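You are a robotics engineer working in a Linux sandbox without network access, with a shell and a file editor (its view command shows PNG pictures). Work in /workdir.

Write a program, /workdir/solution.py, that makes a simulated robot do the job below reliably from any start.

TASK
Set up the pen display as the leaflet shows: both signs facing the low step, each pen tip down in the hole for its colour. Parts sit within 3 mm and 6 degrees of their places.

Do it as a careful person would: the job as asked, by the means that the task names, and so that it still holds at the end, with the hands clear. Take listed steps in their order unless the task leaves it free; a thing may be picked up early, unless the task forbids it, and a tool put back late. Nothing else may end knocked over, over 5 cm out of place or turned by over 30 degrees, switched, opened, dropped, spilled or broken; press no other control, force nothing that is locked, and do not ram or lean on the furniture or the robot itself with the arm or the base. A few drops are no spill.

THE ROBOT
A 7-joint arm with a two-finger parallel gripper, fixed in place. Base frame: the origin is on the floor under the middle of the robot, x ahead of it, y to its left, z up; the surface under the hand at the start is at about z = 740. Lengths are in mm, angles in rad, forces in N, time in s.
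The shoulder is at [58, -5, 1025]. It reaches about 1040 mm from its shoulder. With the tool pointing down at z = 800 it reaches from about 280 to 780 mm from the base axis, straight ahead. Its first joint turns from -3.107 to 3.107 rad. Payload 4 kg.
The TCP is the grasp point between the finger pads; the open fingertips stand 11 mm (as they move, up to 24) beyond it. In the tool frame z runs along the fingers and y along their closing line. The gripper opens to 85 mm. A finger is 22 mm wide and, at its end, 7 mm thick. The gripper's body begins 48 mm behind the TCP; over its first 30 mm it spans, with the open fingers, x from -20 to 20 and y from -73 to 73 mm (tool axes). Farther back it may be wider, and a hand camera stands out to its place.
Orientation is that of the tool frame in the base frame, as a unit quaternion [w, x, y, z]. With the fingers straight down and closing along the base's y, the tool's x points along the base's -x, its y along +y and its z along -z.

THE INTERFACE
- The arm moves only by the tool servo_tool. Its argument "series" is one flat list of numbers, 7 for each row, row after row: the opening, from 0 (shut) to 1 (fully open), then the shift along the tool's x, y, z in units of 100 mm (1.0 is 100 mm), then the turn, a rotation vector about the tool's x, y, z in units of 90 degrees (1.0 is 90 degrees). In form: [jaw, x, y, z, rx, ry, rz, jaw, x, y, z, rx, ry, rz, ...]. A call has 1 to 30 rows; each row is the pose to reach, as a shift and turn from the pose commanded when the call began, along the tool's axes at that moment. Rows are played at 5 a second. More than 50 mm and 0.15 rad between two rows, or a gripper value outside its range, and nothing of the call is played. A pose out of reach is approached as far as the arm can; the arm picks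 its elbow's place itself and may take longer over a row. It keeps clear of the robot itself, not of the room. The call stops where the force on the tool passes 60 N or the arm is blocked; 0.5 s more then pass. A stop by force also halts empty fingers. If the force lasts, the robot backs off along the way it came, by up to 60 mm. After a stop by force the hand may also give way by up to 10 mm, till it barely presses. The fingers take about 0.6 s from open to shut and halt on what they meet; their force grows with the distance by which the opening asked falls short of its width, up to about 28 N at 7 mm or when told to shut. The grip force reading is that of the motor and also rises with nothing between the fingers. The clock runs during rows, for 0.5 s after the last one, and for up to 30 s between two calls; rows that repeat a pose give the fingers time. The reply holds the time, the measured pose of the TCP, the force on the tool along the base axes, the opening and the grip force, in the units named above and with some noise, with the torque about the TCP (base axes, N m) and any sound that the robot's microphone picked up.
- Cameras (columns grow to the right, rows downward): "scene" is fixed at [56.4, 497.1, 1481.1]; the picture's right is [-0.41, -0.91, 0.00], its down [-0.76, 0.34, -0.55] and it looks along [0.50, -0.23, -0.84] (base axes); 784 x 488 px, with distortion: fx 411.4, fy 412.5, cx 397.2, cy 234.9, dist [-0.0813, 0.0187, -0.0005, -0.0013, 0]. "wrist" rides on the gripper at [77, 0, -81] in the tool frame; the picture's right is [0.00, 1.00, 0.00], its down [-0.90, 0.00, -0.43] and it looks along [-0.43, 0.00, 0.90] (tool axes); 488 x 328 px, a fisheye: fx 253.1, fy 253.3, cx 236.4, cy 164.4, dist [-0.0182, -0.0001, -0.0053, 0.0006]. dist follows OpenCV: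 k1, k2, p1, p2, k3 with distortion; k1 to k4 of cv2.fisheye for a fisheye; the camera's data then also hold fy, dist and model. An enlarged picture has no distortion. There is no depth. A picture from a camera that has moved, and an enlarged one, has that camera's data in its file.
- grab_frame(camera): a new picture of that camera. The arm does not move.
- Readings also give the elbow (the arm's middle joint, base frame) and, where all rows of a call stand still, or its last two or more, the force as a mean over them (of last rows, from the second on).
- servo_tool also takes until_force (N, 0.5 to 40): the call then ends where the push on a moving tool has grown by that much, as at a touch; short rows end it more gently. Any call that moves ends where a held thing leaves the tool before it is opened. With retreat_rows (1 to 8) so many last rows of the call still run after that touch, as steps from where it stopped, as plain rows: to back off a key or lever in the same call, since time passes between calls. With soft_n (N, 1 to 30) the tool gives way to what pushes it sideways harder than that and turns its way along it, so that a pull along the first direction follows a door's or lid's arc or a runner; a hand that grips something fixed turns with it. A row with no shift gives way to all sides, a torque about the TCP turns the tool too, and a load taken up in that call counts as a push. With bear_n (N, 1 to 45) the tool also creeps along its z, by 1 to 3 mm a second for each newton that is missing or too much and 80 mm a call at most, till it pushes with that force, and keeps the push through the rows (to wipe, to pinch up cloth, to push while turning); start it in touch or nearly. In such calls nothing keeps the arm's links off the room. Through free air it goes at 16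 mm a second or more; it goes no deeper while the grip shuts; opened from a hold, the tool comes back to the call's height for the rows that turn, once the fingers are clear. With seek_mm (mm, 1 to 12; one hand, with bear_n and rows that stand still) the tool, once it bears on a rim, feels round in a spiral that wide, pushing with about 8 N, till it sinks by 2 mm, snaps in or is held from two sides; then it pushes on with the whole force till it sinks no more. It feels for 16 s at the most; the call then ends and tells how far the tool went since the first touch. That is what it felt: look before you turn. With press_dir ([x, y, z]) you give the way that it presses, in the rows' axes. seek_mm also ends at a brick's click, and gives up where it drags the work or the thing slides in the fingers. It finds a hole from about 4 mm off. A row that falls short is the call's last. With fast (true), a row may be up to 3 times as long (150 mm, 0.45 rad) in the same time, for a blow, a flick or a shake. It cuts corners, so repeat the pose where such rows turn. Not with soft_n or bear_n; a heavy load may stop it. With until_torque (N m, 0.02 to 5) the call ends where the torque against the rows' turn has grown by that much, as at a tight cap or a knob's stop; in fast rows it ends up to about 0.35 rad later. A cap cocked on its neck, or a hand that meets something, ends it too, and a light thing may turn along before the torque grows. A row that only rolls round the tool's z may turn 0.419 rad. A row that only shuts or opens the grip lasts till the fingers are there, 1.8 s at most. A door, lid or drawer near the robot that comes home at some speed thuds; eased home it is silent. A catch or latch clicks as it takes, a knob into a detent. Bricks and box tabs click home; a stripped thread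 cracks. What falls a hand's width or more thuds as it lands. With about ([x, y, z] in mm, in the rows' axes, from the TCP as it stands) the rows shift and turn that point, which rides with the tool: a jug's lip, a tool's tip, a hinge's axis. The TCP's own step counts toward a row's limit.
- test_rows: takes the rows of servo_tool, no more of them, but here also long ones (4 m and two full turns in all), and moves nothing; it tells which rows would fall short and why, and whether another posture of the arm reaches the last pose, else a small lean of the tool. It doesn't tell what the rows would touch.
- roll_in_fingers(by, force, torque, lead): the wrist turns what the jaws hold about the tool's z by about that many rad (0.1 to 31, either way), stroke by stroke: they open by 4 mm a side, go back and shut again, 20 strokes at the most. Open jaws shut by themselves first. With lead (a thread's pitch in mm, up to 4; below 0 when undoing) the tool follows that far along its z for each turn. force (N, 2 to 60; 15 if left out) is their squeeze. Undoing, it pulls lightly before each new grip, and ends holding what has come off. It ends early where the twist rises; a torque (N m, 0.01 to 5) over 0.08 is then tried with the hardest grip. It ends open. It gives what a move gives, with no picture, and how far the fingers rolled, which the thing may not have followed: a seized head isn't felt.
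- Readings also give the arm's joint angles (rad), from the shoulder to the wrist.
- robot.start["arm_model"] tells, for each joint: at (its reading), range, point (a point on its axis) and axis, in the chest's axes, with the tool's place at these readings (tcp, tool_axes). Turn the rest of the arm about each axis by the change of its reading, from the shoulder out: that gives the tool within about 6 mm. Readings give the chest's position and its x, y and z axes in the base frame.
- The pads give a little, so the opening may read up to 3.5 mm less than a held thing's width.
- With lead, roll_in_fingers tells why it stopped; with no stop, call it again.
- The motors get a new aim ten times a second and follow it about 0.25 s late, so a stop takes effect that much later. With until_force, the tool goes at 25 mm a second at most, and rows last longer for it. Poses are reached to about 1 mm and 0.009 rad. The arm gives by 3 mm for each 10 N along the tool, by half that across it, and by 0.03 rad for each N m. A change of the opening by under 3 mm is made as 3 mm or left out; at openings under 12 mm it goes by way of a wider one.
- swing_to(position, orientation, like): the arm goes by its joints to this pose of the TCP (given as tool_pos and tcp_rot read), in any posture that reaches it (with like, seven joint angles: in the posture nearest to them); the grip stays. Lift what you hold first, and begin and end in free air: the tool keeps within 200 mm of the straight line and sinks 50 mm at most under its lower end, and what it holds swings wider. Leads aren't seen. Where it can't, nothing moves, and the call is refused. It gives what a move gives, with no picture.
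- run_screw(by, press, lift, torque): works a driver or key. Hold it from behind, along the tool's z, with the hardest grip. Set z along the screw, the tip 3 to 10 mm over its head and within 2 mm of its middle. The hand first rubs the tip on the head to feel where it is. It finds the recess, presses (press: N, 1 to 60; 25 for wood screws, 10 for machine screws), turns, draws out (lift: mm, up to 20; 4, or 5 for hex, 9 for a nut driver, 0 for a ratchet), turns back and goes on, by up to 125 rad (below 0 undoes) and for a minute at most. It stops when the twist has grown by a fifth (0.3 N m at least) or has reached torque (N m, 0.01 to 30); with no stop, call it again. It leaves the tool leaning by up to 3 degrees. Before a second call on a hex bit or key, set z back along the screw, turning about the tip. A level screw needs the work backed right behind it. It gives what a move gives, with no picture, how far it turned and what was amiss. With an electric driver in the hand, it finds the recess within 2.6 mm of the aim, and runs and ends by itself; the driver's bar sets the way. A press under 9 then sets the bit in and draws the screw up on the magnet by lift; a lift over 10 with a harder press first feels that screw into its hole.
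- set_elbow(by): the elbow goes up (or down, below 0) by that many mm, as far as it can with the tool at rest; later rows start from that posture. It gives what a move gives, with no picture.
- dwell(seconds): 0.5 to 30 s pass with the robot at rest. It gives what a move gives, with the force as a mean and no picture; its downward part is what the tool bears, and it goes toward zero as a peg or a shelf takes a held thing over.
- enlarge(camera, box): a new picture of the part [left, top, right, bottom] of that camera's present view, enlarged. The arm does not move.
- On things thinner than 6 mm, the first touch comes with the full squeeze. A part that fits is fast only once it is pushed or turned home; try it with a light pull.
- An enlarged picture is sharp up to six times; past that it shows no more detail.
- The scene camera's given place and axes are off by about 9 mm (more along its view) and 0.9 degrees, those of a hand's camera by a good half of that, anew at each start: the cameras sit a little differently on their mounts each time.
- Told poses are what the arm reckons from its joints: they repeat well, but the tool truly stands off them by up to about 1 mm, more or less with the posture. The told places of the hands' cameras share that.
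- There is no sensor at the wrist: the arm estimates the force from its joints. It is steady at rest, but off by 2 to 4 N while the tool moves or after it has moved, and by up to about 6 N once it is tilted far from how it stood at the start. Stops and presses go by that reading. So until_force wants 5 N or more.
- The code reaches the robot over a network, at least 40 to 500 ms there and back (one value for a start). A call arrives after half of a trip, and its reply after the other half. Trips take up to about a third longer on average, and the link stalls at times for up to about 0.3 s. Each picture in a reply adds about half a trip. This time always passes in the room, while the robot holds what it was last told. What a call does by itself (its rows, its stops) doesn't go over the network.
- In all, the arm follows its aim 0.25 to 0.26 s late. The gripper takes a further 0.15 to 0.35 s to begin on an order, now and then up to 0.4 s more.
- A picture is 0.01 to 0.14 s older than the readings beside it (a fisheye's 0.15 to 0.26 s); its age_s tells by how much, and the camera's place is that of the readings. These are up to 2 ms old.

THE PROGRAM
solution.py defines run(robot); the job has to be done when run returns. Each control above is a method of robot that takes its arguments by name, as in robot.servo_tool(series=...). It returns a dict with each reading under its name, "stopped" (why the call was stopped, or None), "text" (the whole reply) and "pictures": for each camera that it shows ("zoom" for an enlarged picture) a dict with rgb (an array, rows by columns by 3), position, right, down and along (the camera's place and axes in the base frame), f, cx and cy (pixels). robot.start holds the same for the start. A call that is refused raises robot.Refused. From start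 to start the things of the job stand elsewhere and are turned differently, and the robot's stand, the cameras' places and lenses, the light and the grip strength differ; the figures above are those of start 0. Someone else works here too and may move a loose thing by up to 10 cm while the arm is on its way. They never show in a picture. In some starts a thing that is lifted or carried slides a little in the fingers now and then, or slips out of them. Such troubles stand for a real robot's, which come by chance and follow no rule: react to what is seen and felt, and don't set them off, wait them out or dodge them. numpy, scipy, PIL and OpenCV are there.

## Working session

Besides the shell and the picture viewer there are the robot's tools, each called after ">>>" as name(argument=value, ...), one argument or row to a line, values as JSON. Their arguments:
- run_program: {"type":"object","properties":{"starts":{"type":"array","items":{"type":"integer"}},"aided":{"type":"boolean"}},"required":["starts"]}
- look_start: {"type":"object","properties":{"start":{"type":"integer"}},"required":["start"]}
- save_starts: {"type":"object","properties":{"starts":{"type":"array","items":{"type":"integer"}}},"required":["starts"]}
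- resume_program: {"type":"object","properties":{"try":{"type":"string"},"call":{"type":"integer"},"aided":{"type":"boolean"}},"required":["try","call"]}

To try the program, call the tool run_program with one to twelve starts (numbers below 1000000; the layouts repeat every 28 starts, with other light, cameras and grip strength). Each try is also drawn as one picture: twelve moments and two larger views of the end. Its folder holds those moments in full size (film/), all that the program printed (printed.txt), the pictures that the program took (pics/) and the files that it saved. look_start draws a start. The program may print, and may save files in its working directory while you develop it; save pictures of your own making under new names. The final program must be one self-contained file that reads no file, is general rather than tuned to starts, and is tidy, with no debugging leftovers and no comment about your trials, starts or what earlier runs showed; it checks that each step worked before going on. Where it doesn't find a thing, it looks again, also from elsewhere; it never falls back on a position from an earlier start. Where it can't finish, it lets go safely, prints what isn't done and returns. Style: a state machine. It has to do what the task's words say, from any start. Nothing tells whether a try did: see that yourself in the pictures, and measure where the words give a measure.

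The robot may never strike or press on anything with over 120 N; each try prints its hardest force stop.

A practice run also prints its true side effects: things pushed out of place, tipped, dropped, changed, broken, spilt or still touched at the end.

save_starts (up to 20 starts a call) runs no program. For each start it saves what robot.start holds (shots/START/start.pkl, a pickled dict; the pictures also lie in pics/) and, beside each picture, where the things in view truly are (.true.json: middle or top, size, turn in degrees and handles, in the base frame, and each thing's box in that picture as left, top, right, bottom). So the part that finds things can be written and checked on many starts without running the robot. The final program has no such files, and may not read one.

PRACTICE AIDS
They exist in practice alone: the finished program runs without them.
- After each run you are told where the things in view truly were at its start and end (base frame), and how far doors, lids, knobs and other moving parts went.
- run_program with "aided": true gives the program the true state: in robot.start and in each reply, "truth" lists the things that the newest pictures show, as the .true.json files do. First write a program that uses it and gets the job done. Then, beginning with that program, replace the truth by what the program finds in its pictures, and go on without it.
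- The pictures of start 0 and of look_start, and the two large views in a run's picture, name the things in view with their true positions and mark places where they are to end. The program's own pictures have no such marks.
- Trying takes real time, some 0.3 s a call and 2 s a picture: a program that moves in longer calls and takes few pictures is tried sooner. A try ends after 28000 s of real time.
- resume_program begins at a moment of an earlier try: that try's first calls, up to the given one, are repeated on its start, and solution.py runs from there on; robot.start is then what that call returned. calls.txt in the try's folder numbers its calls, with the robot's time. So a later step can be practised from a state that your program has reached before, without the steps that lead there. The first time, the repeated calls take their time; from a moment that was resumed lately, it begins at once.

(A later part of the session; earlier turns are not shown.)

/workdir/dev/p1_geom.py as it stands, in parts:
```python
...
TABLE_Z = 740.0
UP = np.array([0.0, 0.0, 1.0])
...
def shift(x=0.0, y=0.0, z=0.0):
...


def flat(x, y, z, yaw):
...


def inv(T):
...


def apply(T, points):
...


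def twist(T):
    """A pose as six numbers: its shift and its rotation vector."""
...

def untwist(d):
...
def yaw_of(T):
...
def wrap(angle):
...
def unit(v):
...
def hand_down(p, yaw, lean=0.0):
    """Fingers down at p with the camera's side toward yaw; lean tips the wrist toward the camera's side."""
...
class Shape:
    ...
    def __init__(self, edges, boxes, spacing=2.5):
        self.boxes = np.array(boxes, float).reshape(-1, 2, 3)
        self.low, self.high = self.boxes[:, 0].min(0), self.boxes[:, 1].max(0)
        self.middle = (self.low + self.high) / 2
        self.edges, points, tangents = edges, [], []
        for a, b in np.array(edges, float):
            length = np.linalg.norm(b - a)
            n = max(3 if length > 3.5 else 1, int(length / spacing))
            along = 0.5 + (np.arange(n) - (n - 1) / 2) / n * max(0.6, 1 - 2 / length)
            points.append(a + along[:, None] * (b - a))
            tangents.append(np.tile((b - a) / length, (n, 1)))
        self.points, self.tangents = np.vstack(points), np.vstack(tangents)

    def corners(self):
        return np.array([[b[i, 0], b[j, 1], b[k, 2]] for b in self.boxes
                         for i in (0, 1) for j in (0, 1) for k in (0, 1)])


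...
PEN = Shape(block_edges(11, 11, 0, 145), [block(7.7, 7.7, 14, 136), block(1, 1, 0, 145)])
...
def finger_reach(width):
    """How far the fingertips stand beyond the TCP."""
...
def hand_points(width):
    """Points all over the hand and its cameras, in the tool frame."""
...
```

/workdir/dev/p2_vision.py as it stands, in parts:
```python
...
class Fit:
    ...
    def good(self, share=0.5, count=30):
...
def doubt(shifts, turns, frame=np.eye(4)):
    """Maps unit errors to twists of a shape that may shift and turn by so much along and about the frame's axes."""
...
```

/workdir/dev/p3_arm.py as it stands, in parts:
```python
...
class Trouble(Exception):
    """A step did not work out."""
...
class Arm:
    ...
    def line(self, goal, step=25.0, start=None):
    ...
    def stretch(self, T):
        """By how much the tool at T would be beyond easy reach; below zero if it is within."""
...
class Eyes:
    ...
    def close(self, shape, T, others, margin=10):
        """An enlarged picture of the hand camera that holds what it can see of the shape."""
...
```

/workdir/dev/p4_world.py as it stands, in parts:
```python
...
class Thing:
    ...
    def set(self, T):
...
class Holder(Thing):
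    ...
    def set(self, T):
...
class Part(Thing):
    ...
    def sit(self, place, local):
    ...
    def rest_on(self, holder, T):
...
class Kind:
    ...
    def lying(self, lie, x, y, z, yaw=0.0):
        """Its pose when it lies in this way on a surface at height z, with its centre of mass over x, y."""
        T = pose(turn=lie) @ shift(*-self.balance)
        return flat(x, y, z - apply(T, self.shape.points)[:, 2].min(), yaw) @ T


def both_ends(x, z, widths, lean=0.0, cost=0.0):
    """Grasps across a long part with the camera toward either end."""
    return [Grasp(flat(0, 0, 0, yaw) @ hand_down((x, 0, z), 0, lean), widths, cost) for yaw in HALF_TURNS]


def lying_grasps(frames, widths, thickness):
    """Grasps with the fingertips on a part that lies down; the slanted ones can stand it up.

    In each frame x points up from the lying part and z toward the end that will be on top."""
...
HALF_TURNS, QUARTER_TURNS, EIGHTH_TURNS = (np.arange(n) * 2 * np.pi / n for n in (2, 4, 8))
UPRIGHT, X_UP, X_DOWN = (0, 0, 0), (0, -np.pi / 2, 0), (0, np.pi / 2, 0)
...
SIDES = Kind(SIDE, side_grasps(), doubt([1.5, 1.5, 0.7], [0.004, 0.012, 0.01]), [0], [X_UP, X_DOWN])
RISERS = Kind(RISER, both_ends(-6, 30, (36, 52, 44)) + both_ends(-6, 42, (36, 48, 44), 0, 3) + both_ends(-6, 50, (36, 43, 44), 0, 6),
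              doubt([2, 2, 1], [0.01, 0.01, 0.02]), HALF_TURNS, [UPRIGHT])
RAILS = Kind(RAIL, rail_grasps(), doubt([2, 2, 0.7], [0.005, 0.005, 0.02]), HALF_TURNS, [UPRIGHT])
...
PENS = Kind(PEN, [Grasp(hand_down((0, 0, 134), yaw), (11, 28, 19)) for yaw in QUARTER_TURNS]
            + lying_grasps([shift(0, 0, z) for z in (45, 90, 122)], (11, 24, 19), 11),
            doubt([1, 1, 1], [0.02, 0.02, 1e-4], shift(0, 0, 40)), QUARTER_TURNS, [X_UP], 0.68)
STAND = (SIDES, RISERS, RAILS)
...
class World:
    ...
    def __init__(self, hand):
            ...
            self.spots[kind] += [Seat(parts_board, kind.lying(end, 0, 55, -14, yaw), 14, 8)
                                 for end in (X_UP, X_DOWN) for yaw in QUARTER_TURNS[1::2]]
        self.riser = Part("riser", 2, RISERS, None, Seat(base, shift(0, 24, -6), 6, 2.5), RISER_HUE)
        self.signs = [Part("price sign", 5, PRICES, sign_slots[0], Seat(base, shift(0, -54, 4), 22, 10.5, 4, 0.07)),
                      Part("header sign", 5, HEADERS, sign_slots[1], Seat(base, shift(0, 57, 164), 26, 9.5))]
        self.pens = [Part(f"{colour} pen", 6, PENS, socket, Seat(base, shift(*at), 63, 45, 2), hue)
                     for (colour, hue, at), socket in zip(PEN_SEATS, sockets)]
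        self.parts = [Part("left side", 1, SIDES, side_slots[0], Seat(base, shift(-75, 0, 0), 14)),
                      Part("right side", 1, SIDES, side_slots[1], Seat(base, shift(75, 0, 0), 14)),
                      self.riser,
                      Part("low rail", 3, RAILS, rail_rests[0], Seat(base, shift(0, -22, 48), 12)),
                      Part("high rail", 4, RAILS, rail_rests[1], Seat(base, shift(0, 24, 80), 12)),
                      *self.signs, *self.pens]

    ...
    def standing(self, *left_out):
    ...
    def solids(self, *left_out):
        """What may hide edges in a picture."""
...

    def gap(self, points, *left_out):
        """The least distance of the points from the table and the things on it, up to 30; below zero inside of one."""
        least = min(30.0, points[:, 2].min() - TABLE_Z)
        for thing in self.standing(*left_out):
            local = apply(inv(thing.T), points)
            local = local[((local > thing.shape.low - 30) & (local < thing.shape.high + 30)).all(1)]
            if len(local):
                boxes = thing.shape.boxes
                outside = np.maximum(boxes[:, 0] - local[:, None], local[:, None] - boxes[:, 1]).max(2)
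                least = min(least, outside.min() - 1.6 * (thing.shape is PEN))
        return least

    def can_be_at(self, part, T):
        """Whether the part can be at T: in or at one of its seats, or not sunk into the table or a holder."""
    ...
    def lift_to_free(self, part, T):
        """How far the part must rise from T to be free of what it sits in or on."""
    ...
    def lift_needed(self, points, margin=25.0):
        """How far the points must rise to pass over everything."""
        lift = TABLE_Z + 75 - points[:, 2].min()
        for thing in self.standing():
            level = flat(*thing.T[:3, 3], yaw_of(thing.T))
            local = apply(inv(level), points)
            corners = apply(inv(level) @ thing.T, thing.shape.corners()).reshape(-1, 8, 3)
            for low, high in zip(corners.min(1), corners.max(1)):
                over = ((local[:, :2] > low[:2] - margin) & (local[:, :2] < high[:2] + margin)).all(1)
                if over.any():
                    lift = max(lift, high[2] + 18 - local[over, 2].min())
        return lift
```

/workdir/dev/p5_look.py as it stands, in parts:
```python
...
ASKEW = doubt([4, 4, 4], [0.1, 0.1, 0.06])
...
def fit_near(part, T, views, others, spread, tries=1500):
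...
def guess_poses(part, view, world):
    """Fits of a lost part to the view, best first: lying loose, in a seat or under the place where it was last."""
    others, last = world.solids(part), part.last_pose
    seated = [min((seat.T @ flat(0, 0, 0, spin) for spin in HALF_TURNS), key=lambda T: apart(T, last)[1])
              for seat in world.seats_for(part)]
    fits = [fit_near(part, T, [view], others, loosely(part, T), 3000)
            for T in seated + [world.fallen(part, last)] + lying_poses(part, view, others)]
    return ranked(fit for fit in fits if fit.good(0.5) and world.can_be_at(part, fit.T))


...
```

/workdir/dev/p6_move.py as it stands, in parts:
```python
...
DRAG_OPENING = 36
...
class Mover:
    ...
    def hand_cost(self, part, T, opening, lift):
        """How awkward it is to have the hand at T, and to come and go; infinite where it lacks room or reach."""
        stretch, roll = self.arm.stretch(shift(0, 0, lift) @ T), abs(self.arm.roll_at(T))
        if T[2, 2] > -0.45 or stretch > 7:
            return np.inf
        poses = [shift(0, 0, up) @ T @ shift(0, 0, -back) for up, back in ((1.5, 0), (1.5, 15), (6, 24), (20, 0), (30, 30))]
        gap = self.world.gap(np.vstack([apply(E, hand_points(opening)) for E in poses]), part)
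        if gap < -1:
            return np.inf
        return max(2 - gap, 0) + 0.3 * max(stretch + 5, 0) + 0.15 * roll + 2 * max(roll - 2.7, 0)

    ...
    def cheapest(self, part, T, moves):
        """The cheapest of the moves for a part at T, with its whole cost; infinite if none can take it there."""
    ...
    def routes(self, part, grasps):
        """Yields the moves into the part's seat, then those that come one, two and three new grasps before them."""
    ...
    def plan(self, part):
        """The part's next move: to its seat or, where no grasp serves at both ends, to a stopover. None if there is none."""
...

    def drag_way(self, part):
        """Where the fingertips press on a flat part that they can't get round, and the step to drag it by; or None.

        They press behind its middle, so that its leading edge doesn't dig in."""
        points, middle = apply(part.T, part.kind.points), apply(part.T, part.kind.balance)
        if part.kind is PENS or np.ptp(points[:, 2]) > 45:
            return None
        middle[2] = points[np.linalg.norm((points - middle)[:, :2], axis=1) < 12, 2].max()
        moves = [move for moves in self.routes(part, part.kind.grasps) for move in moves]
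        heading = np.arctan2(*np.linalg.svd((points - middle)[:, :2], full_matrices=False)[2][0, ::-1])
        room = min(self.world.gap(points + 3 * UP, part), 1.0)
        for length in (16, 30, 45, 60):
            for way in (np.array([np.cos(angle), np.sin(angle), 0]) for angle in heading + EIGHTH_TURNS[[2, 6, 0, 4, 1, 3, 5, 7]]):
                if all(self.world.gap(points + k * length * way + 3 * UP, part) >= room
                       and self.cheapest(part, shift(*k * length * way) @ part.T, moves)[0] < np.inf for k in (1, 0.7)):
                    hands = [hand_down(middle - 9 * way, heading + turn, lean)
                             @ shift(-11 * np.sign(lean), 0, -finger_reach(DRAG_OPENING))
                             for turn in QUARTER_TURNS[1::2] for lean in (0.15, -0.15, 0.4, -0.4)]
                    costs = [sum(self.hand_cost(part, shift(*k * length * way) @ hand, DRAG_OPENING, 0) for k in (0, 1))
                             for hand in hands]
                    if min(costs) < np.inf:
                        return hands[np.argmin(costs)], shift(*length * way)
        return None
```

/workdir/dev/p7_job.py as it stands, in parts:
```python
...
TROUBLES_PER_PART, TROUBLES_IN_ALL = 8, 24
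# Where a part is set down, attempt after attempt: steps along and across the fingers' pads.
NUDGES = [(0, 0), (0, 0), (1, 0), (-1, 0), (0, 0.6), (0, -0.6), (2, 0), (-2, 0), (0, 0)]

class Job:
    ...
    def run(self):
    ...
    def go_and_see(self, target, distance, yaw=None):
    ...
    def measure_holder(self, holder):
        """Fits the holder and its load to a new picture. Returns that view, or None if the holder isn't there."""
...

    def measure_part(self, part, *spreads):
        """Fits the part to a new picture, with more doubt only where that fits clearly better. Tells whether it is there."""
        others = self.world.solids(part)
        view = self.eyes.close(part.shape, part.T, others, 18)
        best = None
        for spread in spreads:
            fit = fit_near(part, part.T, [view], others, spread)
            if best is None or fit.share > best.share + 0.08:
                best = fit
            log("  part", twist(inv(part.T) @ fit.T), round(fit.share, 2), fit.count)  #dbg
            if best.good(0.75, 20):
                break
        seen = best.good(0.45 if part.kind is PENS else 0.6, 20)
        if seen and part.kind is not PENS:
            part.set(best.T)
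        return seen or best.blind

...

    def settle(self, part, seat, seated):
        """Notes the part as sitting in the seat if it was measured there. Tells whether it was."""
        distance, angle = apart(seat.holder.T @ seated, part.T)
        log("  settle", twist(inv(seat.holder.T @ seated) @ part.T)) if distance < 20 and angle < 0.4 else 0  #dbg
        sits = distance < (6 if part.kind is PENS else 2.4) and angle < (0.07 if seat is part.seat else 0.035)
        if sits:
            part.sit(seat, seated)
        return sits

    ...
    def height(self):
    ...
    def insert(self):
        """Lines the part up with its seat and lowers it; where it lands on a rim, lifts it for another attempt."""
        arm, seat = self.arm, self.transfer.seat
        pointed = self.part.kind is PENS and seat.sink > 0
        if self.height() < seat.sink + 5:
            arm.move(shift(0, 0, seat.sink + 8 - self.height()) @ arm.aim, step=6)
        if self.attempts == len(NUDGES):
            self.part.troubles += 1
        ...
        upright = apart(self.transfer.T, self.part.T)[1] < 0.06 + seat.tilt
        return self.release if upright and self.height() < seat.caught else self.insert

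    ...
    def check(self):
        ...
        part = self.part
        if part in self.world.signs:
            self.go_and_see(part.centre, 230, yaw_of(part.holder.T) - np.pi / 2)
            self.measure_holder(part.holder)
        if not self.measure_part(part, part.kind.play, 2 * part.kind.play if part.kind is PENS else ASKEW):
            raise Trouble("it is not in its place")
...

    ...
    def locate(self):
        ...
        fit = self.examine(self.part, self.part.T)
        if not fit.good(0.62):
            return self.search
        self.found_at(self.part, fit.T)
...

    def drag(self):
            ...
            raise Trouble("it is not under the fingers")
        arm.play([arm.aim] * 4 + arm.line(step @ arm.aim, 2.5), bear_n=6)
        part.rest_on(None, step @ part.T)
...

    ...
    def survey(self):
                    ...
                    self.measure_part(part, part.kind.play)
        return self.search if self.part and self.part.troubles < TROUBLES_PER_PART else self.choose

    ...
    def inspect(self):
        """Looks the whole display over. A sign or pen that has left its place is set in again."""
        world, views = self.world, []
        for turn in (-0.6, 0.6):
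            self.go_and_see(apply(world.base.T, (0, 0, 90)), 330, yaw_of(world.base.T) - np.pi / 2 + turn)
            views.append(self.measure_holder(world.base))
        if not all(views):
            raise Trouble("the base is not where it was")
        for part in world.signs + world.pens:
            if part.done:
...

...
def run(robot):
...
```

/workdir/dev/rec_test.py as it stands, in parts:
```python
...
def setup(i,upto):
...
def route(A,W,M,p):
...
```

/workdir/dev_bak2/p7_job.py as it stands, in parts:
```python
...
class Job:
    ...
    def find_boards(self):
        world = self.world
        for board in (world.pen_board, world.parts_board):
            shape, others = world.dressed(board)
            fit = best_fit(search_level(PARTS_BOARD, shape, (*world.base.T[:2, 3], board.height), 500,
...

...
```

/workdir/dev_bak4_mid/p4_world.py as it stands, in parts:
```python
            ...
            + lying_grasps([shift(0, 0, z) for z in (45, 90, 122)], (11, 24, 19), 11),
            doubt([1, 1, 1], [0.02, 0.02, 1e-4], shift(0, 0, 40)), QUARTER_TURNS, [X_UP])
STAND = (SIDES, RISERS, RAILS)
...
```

```bash
cd /workdir && cat dev/p2_vision.py
```

```text
# ---------------------------------------------------------------- vision

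class View:
    """One picture with its lens. The camera stands at carrier @ mount."""

    def __init__(self, picture, carrier, mount, width=None):
        self.lens = picture
        self.rgb = np.asarray(picture["rgb"], np.float32)
        self.carrier, self.mount, self.width = carrier, mount, width
        self.soft = cv2.GaussianBlur(self.rgb, (0, 0), 0.8)
        self.valid = np.ones(self.rgb.shape[:2], np.uint8)
        if picture.get("model") == "fisheye":
            self.valid = (cv2.blur(self.rgb.max(2), (3, 3)) > 8).astype(np.uint8)
        self.valid = cv2.erode(self.valid, np.ones((7, 7), np.uint8), borderValue=0)
        self.corner = 0.5 if "model" in picture else 0.0
        self.fields = {}

    @property
    def camera(self):
        return self.carrier @ self.mount

    def project(self, points):
        """Pixels of points given in the camera's frame."""
        lens, x, y, z = self.lens, points[..., 0], points[..., 1], points[..., 2]
        k = lens.get("dist", (0, 0, 0, 0))
        if lens.get("model") == "fisheye":
            r = np.hypot(x, y) + 1e-9
            t = np.minimum(np.arctan2(r, z), 1.4)
            t2 = t * t
            gain = t * (1 + t2 * (k[0] + t2 * (k[1] + t2 * (k[2] + t2 * k[3])))) / r
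            x, y = x * gain, y * gain
        else:
            z = np.maximum(z, 1.0)
            x, y = x / z, y / z
            r2 = np.minimum(x * x + y * y, 3.0)
            gain = 1 + r2 * (k[0] + r2 * k[1])
            x, y = (x * gain + 2 * k[2] * x * y + k[3] * (r2 + 2 * x * x),
                    y * gain + 2 * k[3] * x * y + k[2] * (r2 + 2 * y * y))
        return np.stack([lens["cx"] + lens["f"] * x, lens["cy"] + lens.get("fy", lens["f"]) * y], -1) - self.corner

    def pixels(self, points):
        return self.project(apply(inv(self.camera), points))

    def inside(self, pixels):
        h, w = self.valid.shape
        return self.valid[np.clip(pixels[..., 1], 0, h - 1).astype(int), np.clip(pixels[..., 0], 0, w - 1).astype(int)] > 0

    def field(self, blur, hue=None):
        """The picture's edges, or its likeness to a hue, blurred."""
        if (blur, hue) not in self.fields:
            sharp = edge_field(self.soft) * self.valid[..., None] if hue is None else likeness(self.soft, hue) * self.valid
            self.fields[blur, hue] = cv2.GaussianBlur(sharp, (0, 0), blur)
        return self.fields[blur, hue]

    def unhidden(self, points, others):
        """Which points are in the picture, with neither the hand nor one of the other solids in front."""
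        free = self.inside(self.pixels(points))
        eye = self.camera[:3, 3]
        if self.width is not None:
            others = list(others) + [(hand_boxes(self.width)[:-2], self.carrier, 1.0)]
        for boxes, T, margin in others:
            back = inv(T)
            free[free] = ~ray_hits(apply(back, eye), apply(back, points[free]), boxes, margin)
        return free

    def top_down(self, z, centre, half, step):
        """The picture laid onto a level plane, and the points of that plane."""
        ticks = np.arange(-half, half + step / 2, step)
        x, y = np.meshgrid(centre[0] + ticks, centre[1] + ticks)
        points = np.stack([x, y, np.full_like(x, z)], -1)
        return lookup(self.soft, self.pixels(points)), points


def lookup(image, pixels):
    """Interpolated values of an image at an array of pixels."""
    flat_pixels = pixels.reshape(-1, 2).astype(np.float32)
    count = len(flat_pixels)
    padded = np.zeros((-(-max(count, 1) // 1024) * 1024, 2), np.float32)
    padded[:count] = flat_pixels
    values = cv2.remap(image, padded.reshape(-1, 1024, 2), None, cv2.INTER_LINEAR, borderMode=cv2.BORDER_REPLICATE)
    return values.reshape(len(padded), -1)[:count].reshape(pixels.shape[:-1] + image.shape[2:])


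def edge_field(image, floor=3.5):
    """Edge direction as a doubled angle; its length nears 1 on any clear edge."""
    gx = cv2.Sobel(image, cv2.CV_32F, 1, 0, scale=0.125)
    gy = cv2.Sobel(image, cv2.CV_32F, 0, 1, scale=0.125)
    xx, yy, xy = (gx * gx).sum(2), (gy * gy).sum(2), (gx * gy).sum(2)
    energy = xx + yy + 1e-6
    size = np.sqrt(energy)
    crest = size / (cv2.dilate(size, np.ones((5, 5), np.uint8)) + 1e-6)
    return np.stack([xx - yy, 2 * xy], -1) * (crest ** 2 / (energy + floor ** 2))[..., None]


def likeness(rgb, hue):
    """How well each colour agrees with a hue, from 0 to 1."""
    hues, saturation, value = cv2.cvtColor(rgb.reshape(-1, 1, 3) / 255, cv2.COLOR_RGB2HSV)[:, 0].T
    gap = (hues - hue + 180) % 360 - 180
    return (np.exp(-(gap / 20) ** 2) * np.clip((saturation - 0.1) / 0.3, 0, 1) * (value > 0.1)).reshape(rgb.shape[:-1])


def visible_edges(shape, T, view, others):
    """The shape's edge points, with their directions, that the view should show."""
    eye = apply(inv(T), view.camera[:3, 3])
    points, tangents = shape.points, shape.tangents
    keep = np.linalg.norm(np.cross(unit(points - eye), tangents), axis=1) > 0.2
    keep &= ~ray_hits(eye, points, shape.boxes, -0.02)
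    keep[keep] = view.unhidden(apply(T, points[keep]), others)
    return points[keep], tangents[keep]


def normals_in(view, to_camera, points, tangents):
    at = view.project(apply(to_camera, points))
    along = unit(view.project(apply(to_camera, points + 0.2 * tangents)) - at)
    return at, np.stack([-along[:, 1], along[:, 0]], -1)


def find_edges(view, at, normals, reach):
    """For each point, the distance along its normal to the likeliest edge within reach, and a weight for it."""
    steps = np.arange(-reach - 1.5, reach + 1.51, 0.5)
    along = np.stack([normals[:, 1], -normals[:, 0]], -1)
    line = at[:, None] + steps[None, :, None] * normals[:, None]
    profile = sum(lookup(view.soft, line + k * along[:, None]) for k in (-1.2, 0, 1.2)) / 3
    slope = np.linalg.norm(profile[:, 2:] - profile[:, :-2], axis=2)
    before, here, after = slope[:, :-2], slope[:, 1:-1], slope[:, 2:]
    places = steps[2:-2]
    merit = np.where((here >= before) & (here > after) & (here > 2.0), np.sqrt(here), 0) * np.exp(-(places / reach) ** 2)
    rows, best = np.arange(len(at)), merit.argmax(1)
    before, here, after = before[rows, best], here[rows, best], after[rows, best]
    offset = places[best] + 0.25 * (before - after) / np.minimum(before - 2 * here + after, -1e-6)
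    found = merit[rows, best] > 0
    return np.where(found, offset, 0), np.where(found, here ** 2 / (here ** 2 + 25), 0)


def edge_terms(shape, T, view, others, reach):
    """Edge distances in one view, their weights, and how they change with a twist of the shape."""
    points, tangents = visible_edges(shape, T, view, others)
    to_camera = inv(view.camera) @ T
    at, normals = normals_in(view, to_camera, points, tangents)
    offsets, weights = find_edges(view, at, normals, reach)
    gradient = np.stack([((view.project(apply(to_camera, points + 0.01 * axis)) - at) * normals).sum(1) / 0.01
                         for axis in np.eye(3)], -1)
    return offsets, weights, np.hstack([gradient, np.cross(points, gradient)]), points


class Fit:
    """A fitted pose and the share of the expected edge points that were found. It is blind if too few were in view."""

    def __init__(self, T, share, expected):
        self.T, self.share, self.count, self.blind = T, float(share), round(share * expected), expected < 35

    def good(self, share=0.5, count=30):
        return self.share >= share and self.count >= count


def doubt(shifts, turns, frame=np.eye(4)):
    """Maps unit errors to twists of a shape that may shift and turn by so much along and about the frame's axes."""
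    axes, spread = frame[:3, :3], np.zeros((6, 6))
    spread[:3, :3], spread[3:, 3:] = axes * shifts, axes * turns
    spread[:3, 3:] = np.cross(frame[:3, 3], spread[3:, 3:].T).T
    return spread


def refine(shape, T, views, others, spread, reaches=(4, 3, 2, 1.5, 1.5), prior=None):
    """Pulls the pose onto the edges. spread is the doubt about the prior pose."""
    prior = T if prior is None else prior
    stiffness = 4.0 * np.linalg.inv(spread @ spread.T)
    offsets = weights = np.zeros(0)
    for reach in reaches:
        terms = [edge_terms(shape, T, view, others, reach) for view in views]
        offsets, weights, slopes = (np.concatenate([t[k] for t in terms]) for k in range(3))
        step, drift = np.zeros(6), twist(inv(prior) @ T)
        for scale in (reach, reach / 2, reach / 3, reach / 3):
            w = weights / (1 + ((offsets - slopes @ step) / scale) ** 2) ** 2
            step = np.linalg.solve((slopes.T * w) @ slopes + stiffness, (slopes.T * w) @ offsets - stiffness @ drift)
        offsets = offsets - slopes @ step
        T = T @ untwist(step)
    found = (np.abs(offsets) < 0.9) & (weights > 0.2)
    return Fit(T, found.mean() if len(found) else 0.0, len(found))


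def scattered(view, T, twists, points):
    """The pixels of a shape's points at each of these twists from T."""
    to_camera = inv(view.camera) @ T
    turns = (to_camera[:3, :3] @ Rotation.from_rotvec(twists[:, 3:]).as_matrix()).transpose(0, 2, 1)
    return view.project(points @ turns + apply(to_camera, twists[:, :3])[:, None])


def edge_scores(shape, T, twists, view, others, blur):
    """How well the picture's edges agree with the shape at each of these twists from T."""
    points, tangents = visible_edges(shape, T, view, others)
    if len(points) < 8:
        return np.zeros(len(twists))
    stride = 1 + len(points) // 220
    points, tangents = points[::stride], tangents[::stride]
    at = scattered(view, T, twists, points)
    along = unit(scattered(view, T, twists, points + 0.2 * tangents) - at)
    field = lookup(view.field(blur), at)
    tx, ty = along[..., 0], along[..., 1]
    return (field[..., 0] * (ty * ty - tx * tx) - field[..., 1] * 2 * tx * ty).mean(1)


def best_twists(score, spread, tries, caution=0.0):
    """Twists within the spread, best first by score(twists, blur). caution weighs against the larger ones."""
    rng, free = np.random.default_rng(0), spread.shape[1]
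    cloud = rng.normal(size=(tries, free)) * rng.uniform(0.05, 1.3, (tries, 1))
    for blur, scatter in ((3.0, 0.2), (2.0, 0.07), (1.4, 0.025), (1.4, 0.0)):
        merit = score(cloud @ spread.T, blur)
        leaders = cloud[np.argsort(caution * abs(merit.max()) * np.linalg.norm(cloud, axis=1) - merit)[:40]]
        cloud = np.vstack([leaders, np.repeat(leaders, 15, 0) + rng.normal(size=(600, free)) * scatter])
    return leaders @ spread.T


def hunt(shape, T, views, others, spread, tries=1500):
    """The best fit among poses scattered round T by spread."""
    leaders = best_twists(lambda twists, blur: sum(edge_scores(shape, T, twists, view, others, blur) for view in views),
                          spread, tries)
    fits = [refine(shape, T @ untwist(d), views, others, spread, prior=T) for d in (np.zeros(6), leaders[0], leaders[20])]
    return max(fits, key=lambda fit: fit.share * np.sqrt(fit.count))


def sweep(shape, T, view, others, half, yaws, keep=4):
    """Likely poses of a shape that lies like T, anywhere within half of T and turned by one of the yaws."""
    step = float(np.clip(np.linalg.norm(view.camera[:3, 3] - T[:3, 3]) / view.lens["f"], 1.0 + half / 300, 3.0))
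    points, tangents = apply(T, shape.points) - T[:3, 3], shape.tangents @ T[:3, :3].T
    levels, counts = np.unique(np.round(points[np.abs(tangents[:, 2]) < 0.1, 2] + 0.01), return_counts=True)
    level = levels[np.argmax(counts + 0.01 * levels)]
    chosen = (np.abs(points[:, 2] - level) < 0.6) & (np.abs(tangents[:, 2]) < 0.1)
    points, angles = points[chosen, :2], np.arctan2(tangents[chosen, 1], tangents[chosen, 0]) + np.pi / 2
    radius = int(np.linalg.norm(points, axis=1).max() / step) + 2
    image, plane = view.top_down(T[2, 3] + level, T[:2, 3], half + radius * step, step)
    seen = view.unhidden(plane.reshape(-1, 3), others).reshape(plane.shape[:2])
    field = cv2.GaussianBlur(edge_field(image) * seen[..., None], (0, 0), 1.2).astype(np.float32)
    best, best_yaw = None, None
    for yaw in yaws:
        c, s = np.cos(yaw), np.sin(yaw)
        cells = np.round(points @ np.array([[c, s], [-s, c]]) / step).astype(int) + radius
        stencil = np.zeros((2 * radius + 1, 2 * radius + 1, 2), np.float32)
        np.add.at(stencil, (cells[:, 1], cells[:, 0]),
                  np.stack([np.cos(2 * (angles + yaw)), np.sin(2 * (angles + yaw))], -1))
        score = cv2.matchTemplate(field, stencil, cv2.TM_CCORR)
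        if best is None:
            best, best_yaw = score, np.full(score.shape, yaw)
        best_yaw[score > best] = yaw
        best = np.maximum(best, score)
    poses = []
    for _ in range(keep):
        row, column = np.unravel_index(best.argmax(), best.shape)
        found = flat(0, 0, 0, best_yaw[row, column]) @ T
        found[:3, 3] = [*plane[row + radius, column + radius, :2], T[2, 3]]
        poses.append(found)
        cv2.circle(best, (int(column), int(row)), int(12 / step), -1e9, -1)
    return poses
```

```bash
cd /workdir/dev && cat > t2.py <<'E'
from rec_test import *
A,W,M,p=setup(23,'right side')
W.parts_board.set(flat(249.0,543.4,758,-0.833)); W.riser.set(flat(381.7,514.3,758,-0.66))
p.rest_on(None,untwist(np.array([320.44,622.816,765.827,0.161,1.649,-0.361])))
print(twist(inv(W.parts_board.T)@p.T), apply(p.T,[(0,57,190),(0,57,80),(0,-66,0),(0,68,0)]), W.gap(apply(p.T,p.kind.points),p))
lift=W.lift_to_free(p,p.T); print(lift)
for g in p.kind.grasps[12:]:
    T=p.T@g.T
    if T[2,2]<-0.3:
        poses = [shift(0, 0, up) @ T @ shift(0, 0, -back) for up, back in ((1.5, 0), (1.5, 15), (6, 24), (20, 0), (30, 30))]
        print(g.T[:3,3], round(T[2,2],2), 'stretch',round(A.stretch(shift(0,0,lift)@T)), 'gap', round(W.gap(np.vstack([apply(E, hand_points(g.opening)) for E in poses]), p),1))
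for k,moves in enumerate(M.routes(p,p.kind.grasps)):
    print(k,[(p.kind.grasps.index(m.grasp),m.seat.holder.name[:2],round(m.cost)) for m in moves])
E
python3 t2.py; cd ..; python3 dev/sheet.py 025_start23 2 film/11_725s.png 465 471 532
```

```text
[-10.709 106.282   7.827  -0.518   1.568   0.274] [[517.406 614.198 743.938]
 [413.77  650.171 752.036]
 [299.646 560.849 774.975]
 [341.864 686.661 756.401]] -0.4781084936753359
11
[-20.557  57.    126.034] -0.54 stretch 150 gap 5.6
[-20.557  57.    174.034] -0.54 stretch 174 gap 2.1
[-20.557  57.    126.034] -0.54 stretch 150 gap -11.6
[-20.557  57.    174.034] -0.54 stretch 174 gap -15.1
[-22.963  57.    122.68 ] -0.74 stretch 127 gap 5.6
[-22.963  57.    170.68 ] -0.74 stretch 149 gap 2.1
[-22.963  57.    122.68 ] -0.74 stretch 127 gap 5.6
[-22.963  57.    170.68 ] -0.74 stretch 149 gap 2.1
[-21.129  57.    112.   ] -0.99 stretch 73 gap 5.5
[-21.129  57.    160.   ] -0.99 stretch 85 gap 2.0
[-21.129  57.    112.   ] -0.99 stretch 73 gap 5.5
[-21.129  57.    160.   ] -0.99 stretch 85 gap 2.0
[-23.564  57.    104.664] -0.93 stretch 50 gap 6.8
[-23.564  57.    152.664] -0.93 stretch 53 gap 3.2
[-23.564  57.    104.664] -0.93 stretch 50 gap 6.8
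[-23.564  57.    152.664] -0.93 stretch 53 gap 3.2
0 [(0, 'ba', 1), (1, 'ba', 3), (2, 'ba', 5), (3, 'ba', 6), (4, 'ba', 6), (5, 'ba', 7), (6, 'ba', 8), (7, 'ba', 9), (8, 'ba', 9), (9, 'ba', 10), (10, 'ba', 10), (11, 'ba', 11), (18, 'ba', 17), (16, 'ba', 17), (26, 'ba', 17), (24, 'ba', 17), (22, 'ba', 18), (20, 'ba', 18), (14, 'ba', 18), (12, 'ba', 18), (19, 'ba', 18), (17, 'ba', 18), (27, 'ba', 18)]
1 [(0, 'pa', 1), (1, 'pa', 3), (2, 'pa', 6), (3, 'pa', 7), (4, 'pa', 8), (5, 'pa', 8), (6, 'pa', 9), (7, 'pa', 10), (8, 'pa', 10), (9, 'pa', 11), (10, 'pa', 11), (11, 'pa', 12), (28, 'ba', 32), (20, 'pa', 15), (12, 'pa', 15), (38, 'ba', 32), (30, 'ba', 32), (22, 'pa', 15), (14, 'pa', 15), (37, 'ba', 32), (29, 'ba', 32), (21, 'ba', 32), (13, 'ba', 32), (39, 'ba', 32), (31, 'ba', 32), (23, 'ba', 32), (15, 'ba', 32), (36, 'ba', 32), (18, 'pa', 15), (26, 'pa', 15), (34, 'ba', 32), (42, 'ba', 32), (16, 'pa', 15), (24, 'pa', 15), (32, 'ba', 32), (40, 'ba', 32), (19, 'ba', 32), (27, 'ba', 32), (35, 'ba', 32), (43, 'ba', 32), (17, 'ba', 32), (25, 'ba', 32), (33, 'ba', 32), (41, 'ba', 32)]
2 [(0, 'pa', 2), (1, 'pa', 4), (2, 'pa', 7), (3, 'pa', 8), (4, 'pa', 8), (5, 'pa', 9), (6, 'pa', 10), (7, 'pa', 10), (8, 'pa', 11), (9, 'pa', 12), (10, 'pa', 12), (11, 'pa', 13), (20, 'pa', 16), (12, 'pa', 16), (22, 'pa', 16), (14, 'pa', 16), (18, 'pa', 16), (26, 'pa', 16), (16, 'pa', 16), (24, 'pa', 16), (34, 'ba', 30), (42, 'ba', 30), (32, 'ba', 30), (40, 'ba', 30), (36, 'ba', 29), (28, 'ba', 29), (30, 'ba', 29), (38, 'ba', 29), (15, 'ba', 46), (37, 'ba', 46), (29, 'ba', 46), (21, 'ba', 46), (13, 'ba', 46), (39, 'ba', 46), (23, 'ba', 46), (31, 'ba', 46), (19, 'ba', 47), (27, 'ba', 47), (35, 'ba', 46), (43, 'ba', 46), (17, 'ba', 47), (25, 'ba', 47), (33, 'ba', 46), (41, 'ba', 46)]
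3 [(0, 'pa', 3), (1, 'pa', 5), (2, 'pa', 8), (3, 'pa', 9), (4, 'pa', 9), (5, 'pa', 10), (6, 'pa', 10), (7, 'pa', 11), (8, 'pa', 12), (9, 'pa', 12), (10, 'pa', 13), (11, 'pa', 14), (20, 'pa', 17), (12, 'pa', 17), (22, 'pa', 17), (14, 'pa', 17), (18, 'pa', 17), (26, 'pa', 17), (16, 'pa', 17), (24, 'pa', 17), (34, 'ba', 30), (42, 'ba', 30), (32, 'ba', 30), (40, 'ba', 30), (30, 'ba', 30), (36, 'ba', 30), (28, 'ba', 30), (38, 'ba', 30), (15, 'ba', 60), (37, 'ba', 61), (29, 'ba', 60), (21, 'ba', 60), (13, 'ba', 60), (39, 'ba', 60), (31, 'ba', 60), (23, 'ba', 60), (19, 'ba', 61), (27, 'ba', 61), (35, 'ba', 61), (43, 'ba', 61), (17, 'ba', 61), (25, 'ba', 61), (33, 'ba', 61), (41, 'ba', 61)]
```

View /workdir/dev/a.png

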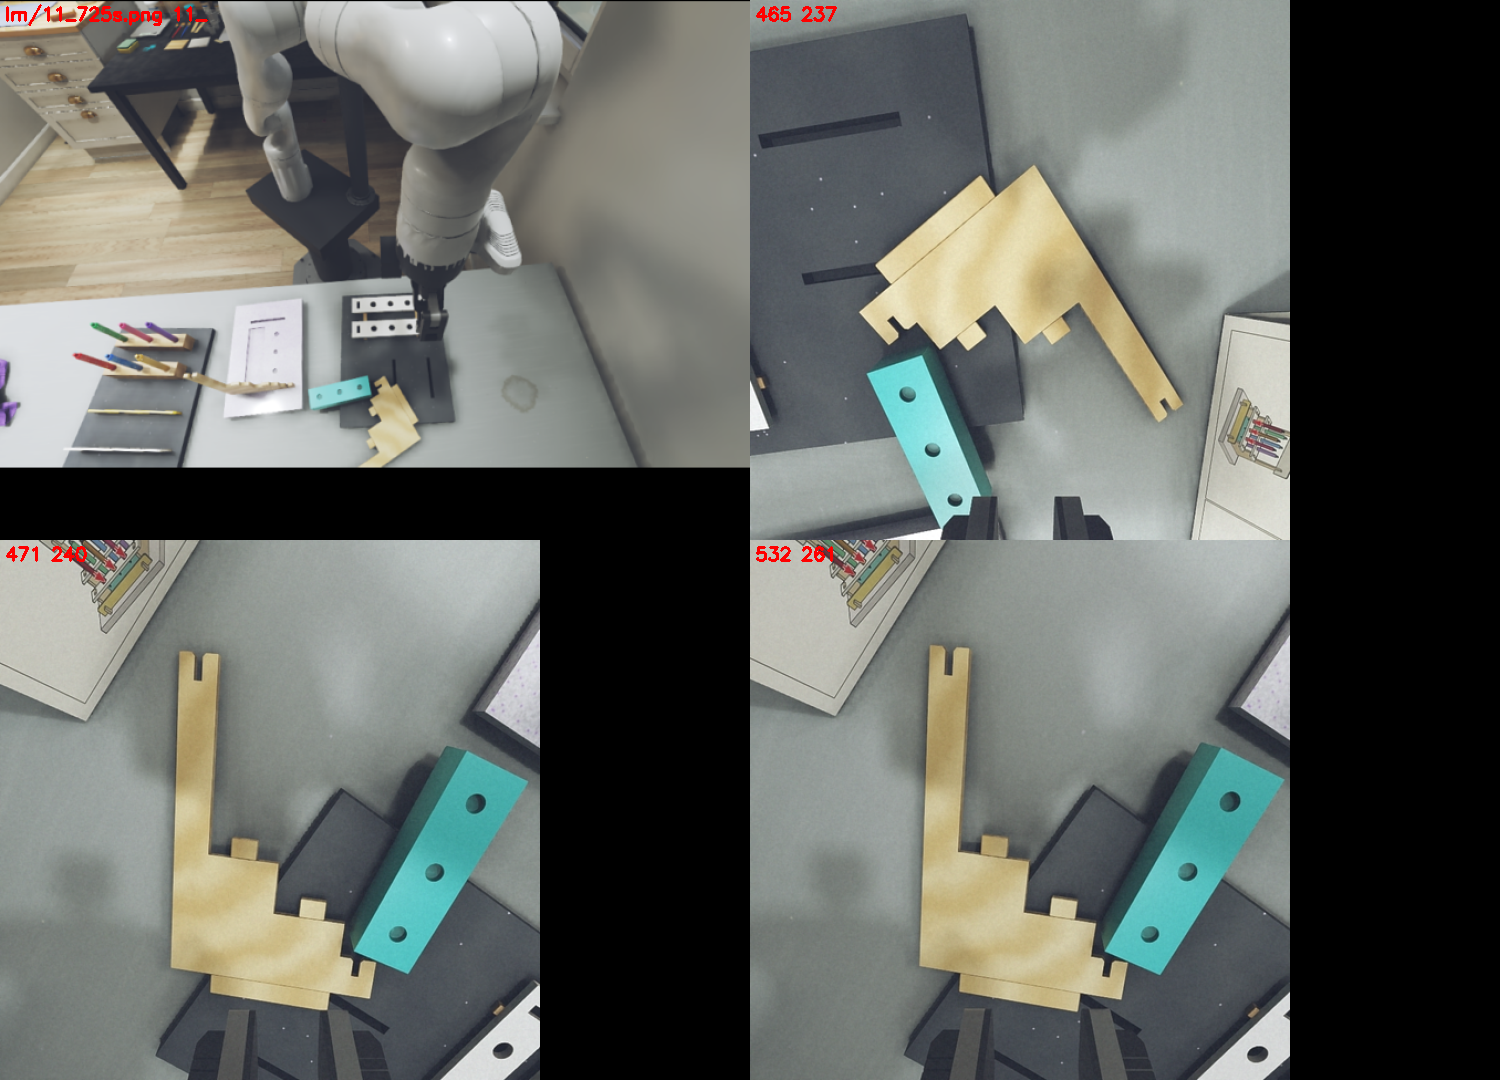

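```bash
cd /workdir/dev && cp -r /workdir/dev /workdir/dev_bak5 && python3 - <<'E'
import re
def sub(f,a,b):
    s=open(f).read(); assert s.count(a)==1,(f,a,s.count(a)); open(f,'w').write(s.replace(a,b))
s=open('p6_move.py').read()
s=s[:s.index('    def drag_way(self, part):')]+'''    def drag_way(self, part):
        """Where the fingertips press on a lying part that they can't get round, and the step to drag it by; or None.

        They press behind its middle, so that its leading edge doesn't dig in. A pen goes only along its length."""
        world, top, points = self.world, part.kind.upper_face(part.T), apply(part.T, part.kind.points)
        if top[2, 2] < 0.9 or np.ptp(points @ top[:3, 2]) > 40:
            return None
        if part.kind is PENS:
            angles, holds = HALF_TURNS, [(yaw, 0, edge) for yaw in QUARTER_TURNS[1::2] for edge in (0, 7, -7)]
        else:
            angles = EIGHTH_TURNS[[2, 6, 0, 4, 1, 3, 5, 7]]
            holds = [(yaw, lean, 11 * np.sign(lean)) for yaw in (QUARTER_TURNS if part.kind is SIDES else QUARTER_TURNS[1::2])
                     for lean in (0.15, -0.15, 0.4, -0.4, 0.6, -0.6)]
        moves = [move for moves in self.routes(part, part.kind.grasps) for move in moves]
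        room = min(world.gap(points + 3 * UP, part), 1.0)
        for length in (16, 30, 45, 60, 80, 110):
            for way in (np.array([np.cos(angle), np.sin(angle), 0]) for angle in angles):
                steps = [shift(*top[:3, :3] @ way * length * k) for k in (0, 0.4, 0.8, 1)]
                if (all(world.gap(apply(step, points) + 3 * UP, part) >= room for step in steps)
                        and all(self.cheapest(part, step @ part.T, moves)[0] < np.inf for step in steps[2:])):
                    hands = [top @ hand_down(-9 * way, yaw, lean) @ shift(-edge, 0, -finger_reach(DRAG_OPENING))
                             for yaw, lean, edge in holds]
                    costs = [sum(self.hand_cost(part, step @ hand, DRAG_OPENING, 0) for step in steps) for hand in hands]
                    if min(costs) < np.inf:
                        return hands[np.argmin(costs)], steps[-1]
        return None
'''
open('p6_move.py','w').write(s)
sub('p4_world.py','''        return flat(x, y, z - apply(T, self.shape.points)[:, 2].min(), yaw) @ T
''','''        return flat(x, y, z - apply(T, self.shape.points)[:, 2].min(), yaw) @ T

    def upper_face(self, T):
        """A frame on top of the lying part, over its centre of mass, with x along its length and z out of it."""
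        along = T[:3, np.argmax(self.shape.high - self.shape.low)]
        up = UP if self.shape is PEN else T[:3, np.argmax(np.abs(T[2, :3]))]
        across = unit(np.cross(up * np.sign(up[2]), along))
        frame = shift(*apply(T, self.balance))
        frame[:3, :3] = np.stack([along, across, np.cross(along, across)], -1)
        return frame @ shift(0, 0, 5.5 if self.shape is PEN else apply(inv(frame) @ T, self.points)[:, 2].max())
''')
sub('p4_world.py',"doubt([2, 2, 1], [0.01, 0.01, 0.02]), HALF_TURNS, [UPRIGHT])","doubt([2, 2, 1], [0.01, 0.01, 0.02]), HALF_TURNS, [UPRIGHT], 0.65)")
sub('p4_world.py',"QUARTER_TURNS, [X_UP], 0.68)","QUARTER_TURNS, [X_UP])")
sub('p4_world.py',"for z in (45, 90, 122)]","for z in (30, 60, 90, 122)]")
sub('p5_look.py',"if fit.good(0.5) and world.can_be_at(part, fit.T))","""if fit.good(0.5) and world.can_be_at(part, fit.T)
                  and np.linalg.norm(apply(fit.T, part.shape.middle)[:2]) < 900)""")
sub('p7_job.py',"NUDGES = [(0, 0), (0, 0), (1, 0), (-1, 0), (0, 0.6), (0, -0.6), (2, 0), (-2, 0), (0, 0)]",
 "NUDGES = [(0, 0), (0, 0), (0, 0.6), (0, -0.6), (1, 0), (-1, 0), (2, 0), (-2, 0), (0, 0)]")
sub('p7_job.py','''        """Lines the part up with its seat and lowers it; where it lands on a rim, lifts it for another attempt."""''',
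'''        """Lines the part up with its seat and lowers it; where it lands on a rim, lifts it for another attempt.

        A sign that stops a little high rests on a rim with one end; only if it always does has it slid in the fingers."""''')
sub('p7_job.py','''        return self.release if upright and self.height() < seat.caught else self.insert''',
'''        limit = min(seat.caught, 6.0) if self.part in self.world.signs and self.attempts < 5 else seat.caught
        return self.release if upright and self.height() < limit else self.insert''')
sub('p7_job.py','''    def settle(self, part, seat, seated):''','''    def front_and_back(self, target, distance):
        """Views of the display from its front and from its back, since one alone hardly tells high from near."""
        base, views = self.world.base, []
        for yaw in sorted(yaw_of(base.T) + QUARTER_TURNS[1::2], key=lambda yaw: abs(wrap(yaw - yaw_of(self.arm.T)))):
            self.go_and_see(target, distance, yaw)
            views.append(self.measure_holder(base))
        if not all(views):
            raise Trouble("the base is not where it was")
        return views

    def settle(self, part, seat, seated):''')
sub('p7_job.py','''        if part in self.world.signs:
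            self.go_and_see(part.centre, 230, yaw_of(part.holder.T) - np.pi / 2)
            self.measure_holder(part.holder)
        if not self.measure_part(part, part.kind.play, 2 * part.kind.play if part.kind is PENS else ASKEW):''',
'''        views = self.front_and_back(part.centre, 250) if part in self.world.signs else None
        if not self.measure_part(part, part.kind.play, 2 * part.kind.play if part.kind is PENS else ASKEW, views=views):''')
sub('p7_job.py','''    def measure_part(self, part, *spreads):
        """Fits the part to a new picture, with more doubt only where that fits clearly better. Tells whether it is there."""
        others = self.world.solids(part)
        view = self.eyes.close(part.shape, part.T, others, 18)
        best = None
        for spread in spreads:
            fit = fit_near(part, part.T, [view], others, spread)''','''    def measure_part(self, part, *spreads, views=None):
        """Fits the part to the views or a new one, with more doubt only where that fits clearly better.

        Tells whether it is there."""
        others, best = self.world.solids(part), None
        views = views or [self.eyes.close(part.shape, part.T, others, 18)]
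        for spread in spreads:
            fit = fit_near(part, part.T, views, others, spread)''')
sub('p7_job.py','''        world, views = self.world, []
        for turn in (-0.6, 0.6):
            self.go_and_see(apply(world.base.T, (0, 0, 90)), 330, yaw_of(world.base.T) - np.pi / 2 + turn)
            views.append(self.measure_holder(world.base))
        if not all(views):
            raise Trouble("the base is not where it was")
''','''        world = self.world
        views = self.front_and_back(apply(world.base.T, (0, 0, 90)), 330)
''')
sub('p7_job.py','''        if not fit.good(0.62):
            return self.search''','''        if not fit.good(self.part.kind.clear_fit):
            return self.search''')
sub('p7_job.py','''        return self.search if self.part and self.part.troubles < TROUBLES_PER_PART else self.choose''',
'''        return self.locate if self.part and self.part.known and self.part.troubles < TROUBLES_PER_PART else self.choose''')
sub('p7_job.py',"arm.line(step @ arm.aim, 2.5), bear_n=6)","arm.line(step @ arm.aim, 3), bear_n=6, until_force=22)")
E
cat > t2.py <<'E'
from rec_test import *
def tell(A,W,M,p,h):
    t0=time.time(); r=route(A,W,M,p); d=''
    if r[-1]=='NONE':
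        w=M.drag_way(p)
        if w: p.set(w[1]@p.T); r=route(A,W,M,p); d='drag'+str((h.T[:3,:3].T@w[1][:3,3]).round().astype(int).tolist())
    return f"{d} {r} {time.time()-t0:.0f}s"
if __name__=='__main__':
    A,W,M,p=setup(23,'right side')
    W.parts_board.set(flat(249.0,543.4,758,-0.833)); W.riser.set(flat(381.7,514.3,758,-0.66))
    p.rest_on(None,untwist(np.array([320.44,622.816,765.827,0.161,1.649,-0.361])))
    print(tell(A,W,M,p,W.parts_board))
    for i in (22,1,13,5):
      for x,y in ((-21,-68),(0,-79.5),(10,-20),(0,-120),(0,10)):
        A,W,M,p=setup(i,'purple pen')
        for q in W.pens:
            if q is not p: q.sit(q.seat,q.seat.local)
        p.rest_on(None,W.pen_board.T@p.kind.lying(X_UP,x,y,0))
        print(i,x,y,tell(A,W,M,p,W.pen_board))
E
python3 t2.py
```

```text
Still running in the background as job /tmp/bash_jobs.1000/8841528f2d19 (pid 6276).
```

```bash
cat /tmp/bash_jobs.1000/8841528f2d19/stdout /tmp/bash_jobs.1000/8841528f2d19/stderr; ps aux --sort=-%cpu | head -4 | cut -c1-150
```

```text
USER       PID %CPU %MEM    VSZ   RSS TTY      STAT START   TIME COMMAND
root      1404  0.4  0.0      0     0 ?        I    09:42   1:18 [kdamond.0]
```

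```bash
sleep 120; cat /tmp/bash_jobs.1000/8841528f2d19/stdout /tmp/bash_jobs.1000/8841528f2d19/stderr; kill -- -$(cat /tmp/bash_jobs.1000/8841528f2d19/pid); cd /workdir/dev; cat > t3.py <<'E'
from t2 import *
import cProfile, pstats
A,W,M,p=setup(22,'purple pen')
for q in W.pens:
    if q is not p: q.sit(q.seat,q.seat.local)
p.rest_on(None,W.pen_board.T@p.kind.lying(X_UP,-21,-68,0))
cProfile.run('print(M.plan(p))','/tmp/prof')
pstats.Stats('/tmp/prof').sort_stats('cumtime').print_stats(14)
print(len(hand_points(24)))
E
python3 t3.py | cut -c1-130 | grep -v '^$'
```

```text
None
Sat Dec 26 14:17:24 2026    /tmp/prof
         1057849 function calls (979503 primitive calls) in 22.536 seconds
   Ordered by: cumulative time
   List reduced from 105 to 14 due to restriction <14>
   ncalls  tottime  percall  cumtime  percall filename:lineno(function)
        1    0.000    0.000   22.536   22.536 {built-in method builtins.exec}
        1    0.000    0.000   22.536   22.536 <string>:1(<module>)
        1    0.000    0.000   22.536   22.536 core:1248(plan)
     83/1    0.000    0.000   22.536   22.536 {built-in method builtins.next}
        1    0.000    0.000   22.536   22.536 core:1251(<genexpr>)
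        5    0.000    0.000   22.536    4.507 core:1250(<genexpr>)
     3417    0.101    0.000   21.702    0.006 core:1205(hand_cost)
     3261    6.745    0.002   21.313    0.007 core:917(gap)
        5    0.002    0.000   21.288    4.258 core:1237(routes)
     1145    0.040    0.000   21.271    0.019 core:1216(puts)
    57938    7.669    0.000    7.669    0.000 {method 'reduce' of 'numpy.ufunc' objects}
    48883    0.058    0.000    7.404    0.000 {method 'all' of 'numpy.ndarray' objects}
    61669    6.556    0.000    6.572    0.000 core:41(apply)
4290
```

```bash
cd /workdir/dev && cat > ed.py <<'E'
def sub(f,a,b,n=1):
    s=open(f).read(); assert s.count(a)==n,(f,a,s.count(a)); open(f,'w').write(s.replace(a,b))
E
python3 - <<'E'
from ed import sub
sub('p1_geom.py','''        self.points, self.tangents = np.vstack(points), np.vstack(tangents)

    def corners(self):
        return np.array([[b[i, 0], b[j, 1], b[k, 2]] for b in self.boxes
                         for i in (0, 1) for j in (0, 1) for k in (0, 1)])
''','''        self.points, self.tangents = np.vstack(points), np.vstack(tangents)
        self.corners = np.array([[b[i, 0], b[j, 1], b[k, 2]] for b in self.boxes
                                 for i in (0, 1) for j in (0, 1) for k in (0, 1)])
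''')
sub('p4_world.py',"thing.shape.corners())","thing.shape.corners)")
sub('p4_world.py','''    def gap(self, points, *left_out):
        """The least distance of the points from the table and the things on it, up to 30; below zero inside of one."""
        least = min(30.0, points[:, 2].min() - TABLE_Z)
        for thing in self.standing(*left_out):
            local = apply(inv(thing.T), points)
            local = local[((local > thing.shape.low - 30) & (local < thing.shape.high + 30)).all(1)]
            if len(local):
                boxes = thing.shape.boxes
                outside = np.maximum(boxes[:, 0] - local[:, None], local[:, None] - boxes[:, 1]).max(2)
                least = min(least, outside.min() - 1.6 * (thing.shape is PEN))
        return least
''','''    def gap(self, points, *left_out, most=30.0):
        """The least distance of the points from the table and the things on it, up to most; below zero inside of one."""
        columns = np.ascontiguousarray(points.T)
        least = min(most, columns[2].min() - TABLE_Z)
        for thing in self.standing(*left_out):
            T, boxes, margin = thing.T, thing.shape.boxes, 1.5 * max(least, 0) + 3
            corners = apply(T, thing.shape.corners)
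            near = ((columns > corners.min(0)[:, None] - margin) & (columns < corners.max(0)[:, None] + margin)).all(0)
            if near.any():
                local = apply(inv(T), points[near]).T
                outside = np.maximum(boxes[:, 0, :, None] - local, local - boxes[:, 1, :, None]).max(1)
                least = min(least, outside.min() - 1.6 * (thing.shape is PEN))
        return least
''')
sub('p6_move.py','''        poses = [shift(0, 0, up) @ T @ shift(0, 0, -back) for up, back in ((1.5, 0), (1.5, 15), (6, 24), (20, 0), (30, 30))]
        gap = self.world.gap(np.vstack([apply(E, hand_points(opening)) for E in poses]), part)
        if gap < -1:
            return np.inf
''','''        points, gap = apply(T, hand_points(opening)), 2.0
        for up, back in ((1.5, 0), (1.5, 15), (6, 24), (20, 0), (30, 30)):
            gap = self.world.gap(points + up * UP - back * T[:3, 2], part, most=gap)
            if gap < -1:
                return np.inf
''')
sub('p6_move.py',"return max(2 - gap, 0) + 0.3","return 2 - gap + 0.3")
E
python3 t3.py | cut -c1-130 | grep -v '^$'
```

```text
None
Sat Dec 26 14:17:52 2026    /tmp/prof
         2759521 function calls (2541783 primitive calls) in 4.548 seconds
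   Ordered by: cumulative time
   List reduced from 106 to 14 due to restriction <14>
   ncalls  tottime  percall  cumtime  percall filename:lineno(function)
        1    0.000    0.000    4.548    4.548 {built-in method builtins.exec}
        1    0.000    0.000    4.548    4.548 <string>:1(<module>)
        1    0.000    0.000    4.548    4.548 core:1249(plan)
     83/1    0.000    0.000    4.548    4.548 {built-in method builtins.next}
        1    0.000    0.000    4.548    4.548 core:1252(<genexpr>)
        5    0.000    0.000    4.548    0.910 core:1251(<genexpr>)
        5    0.001    0.000    4.481    0.896 core:1238(routes)
     1145    0.024    0.000    4.469    0.004 core:1217(puts)
     3417    0.449    0.000    3.885    0.001 core:1205(hand_cost)
     9069    1.481    0.000    3.774    0.000 core:915(gap)
       82    0.003    0.000    1.433    0.017 core:1229(cheapest)
       82    0.000    0.000    1.366    0.017 core:1244(<lambda>)
   558425    0.991    0.000    0.991    0.000 {method 'reduce' of 'numpy.ufunc' objects}
   144036    0.603    0.000    0.635    0.000 core:41(apply)
4290
```

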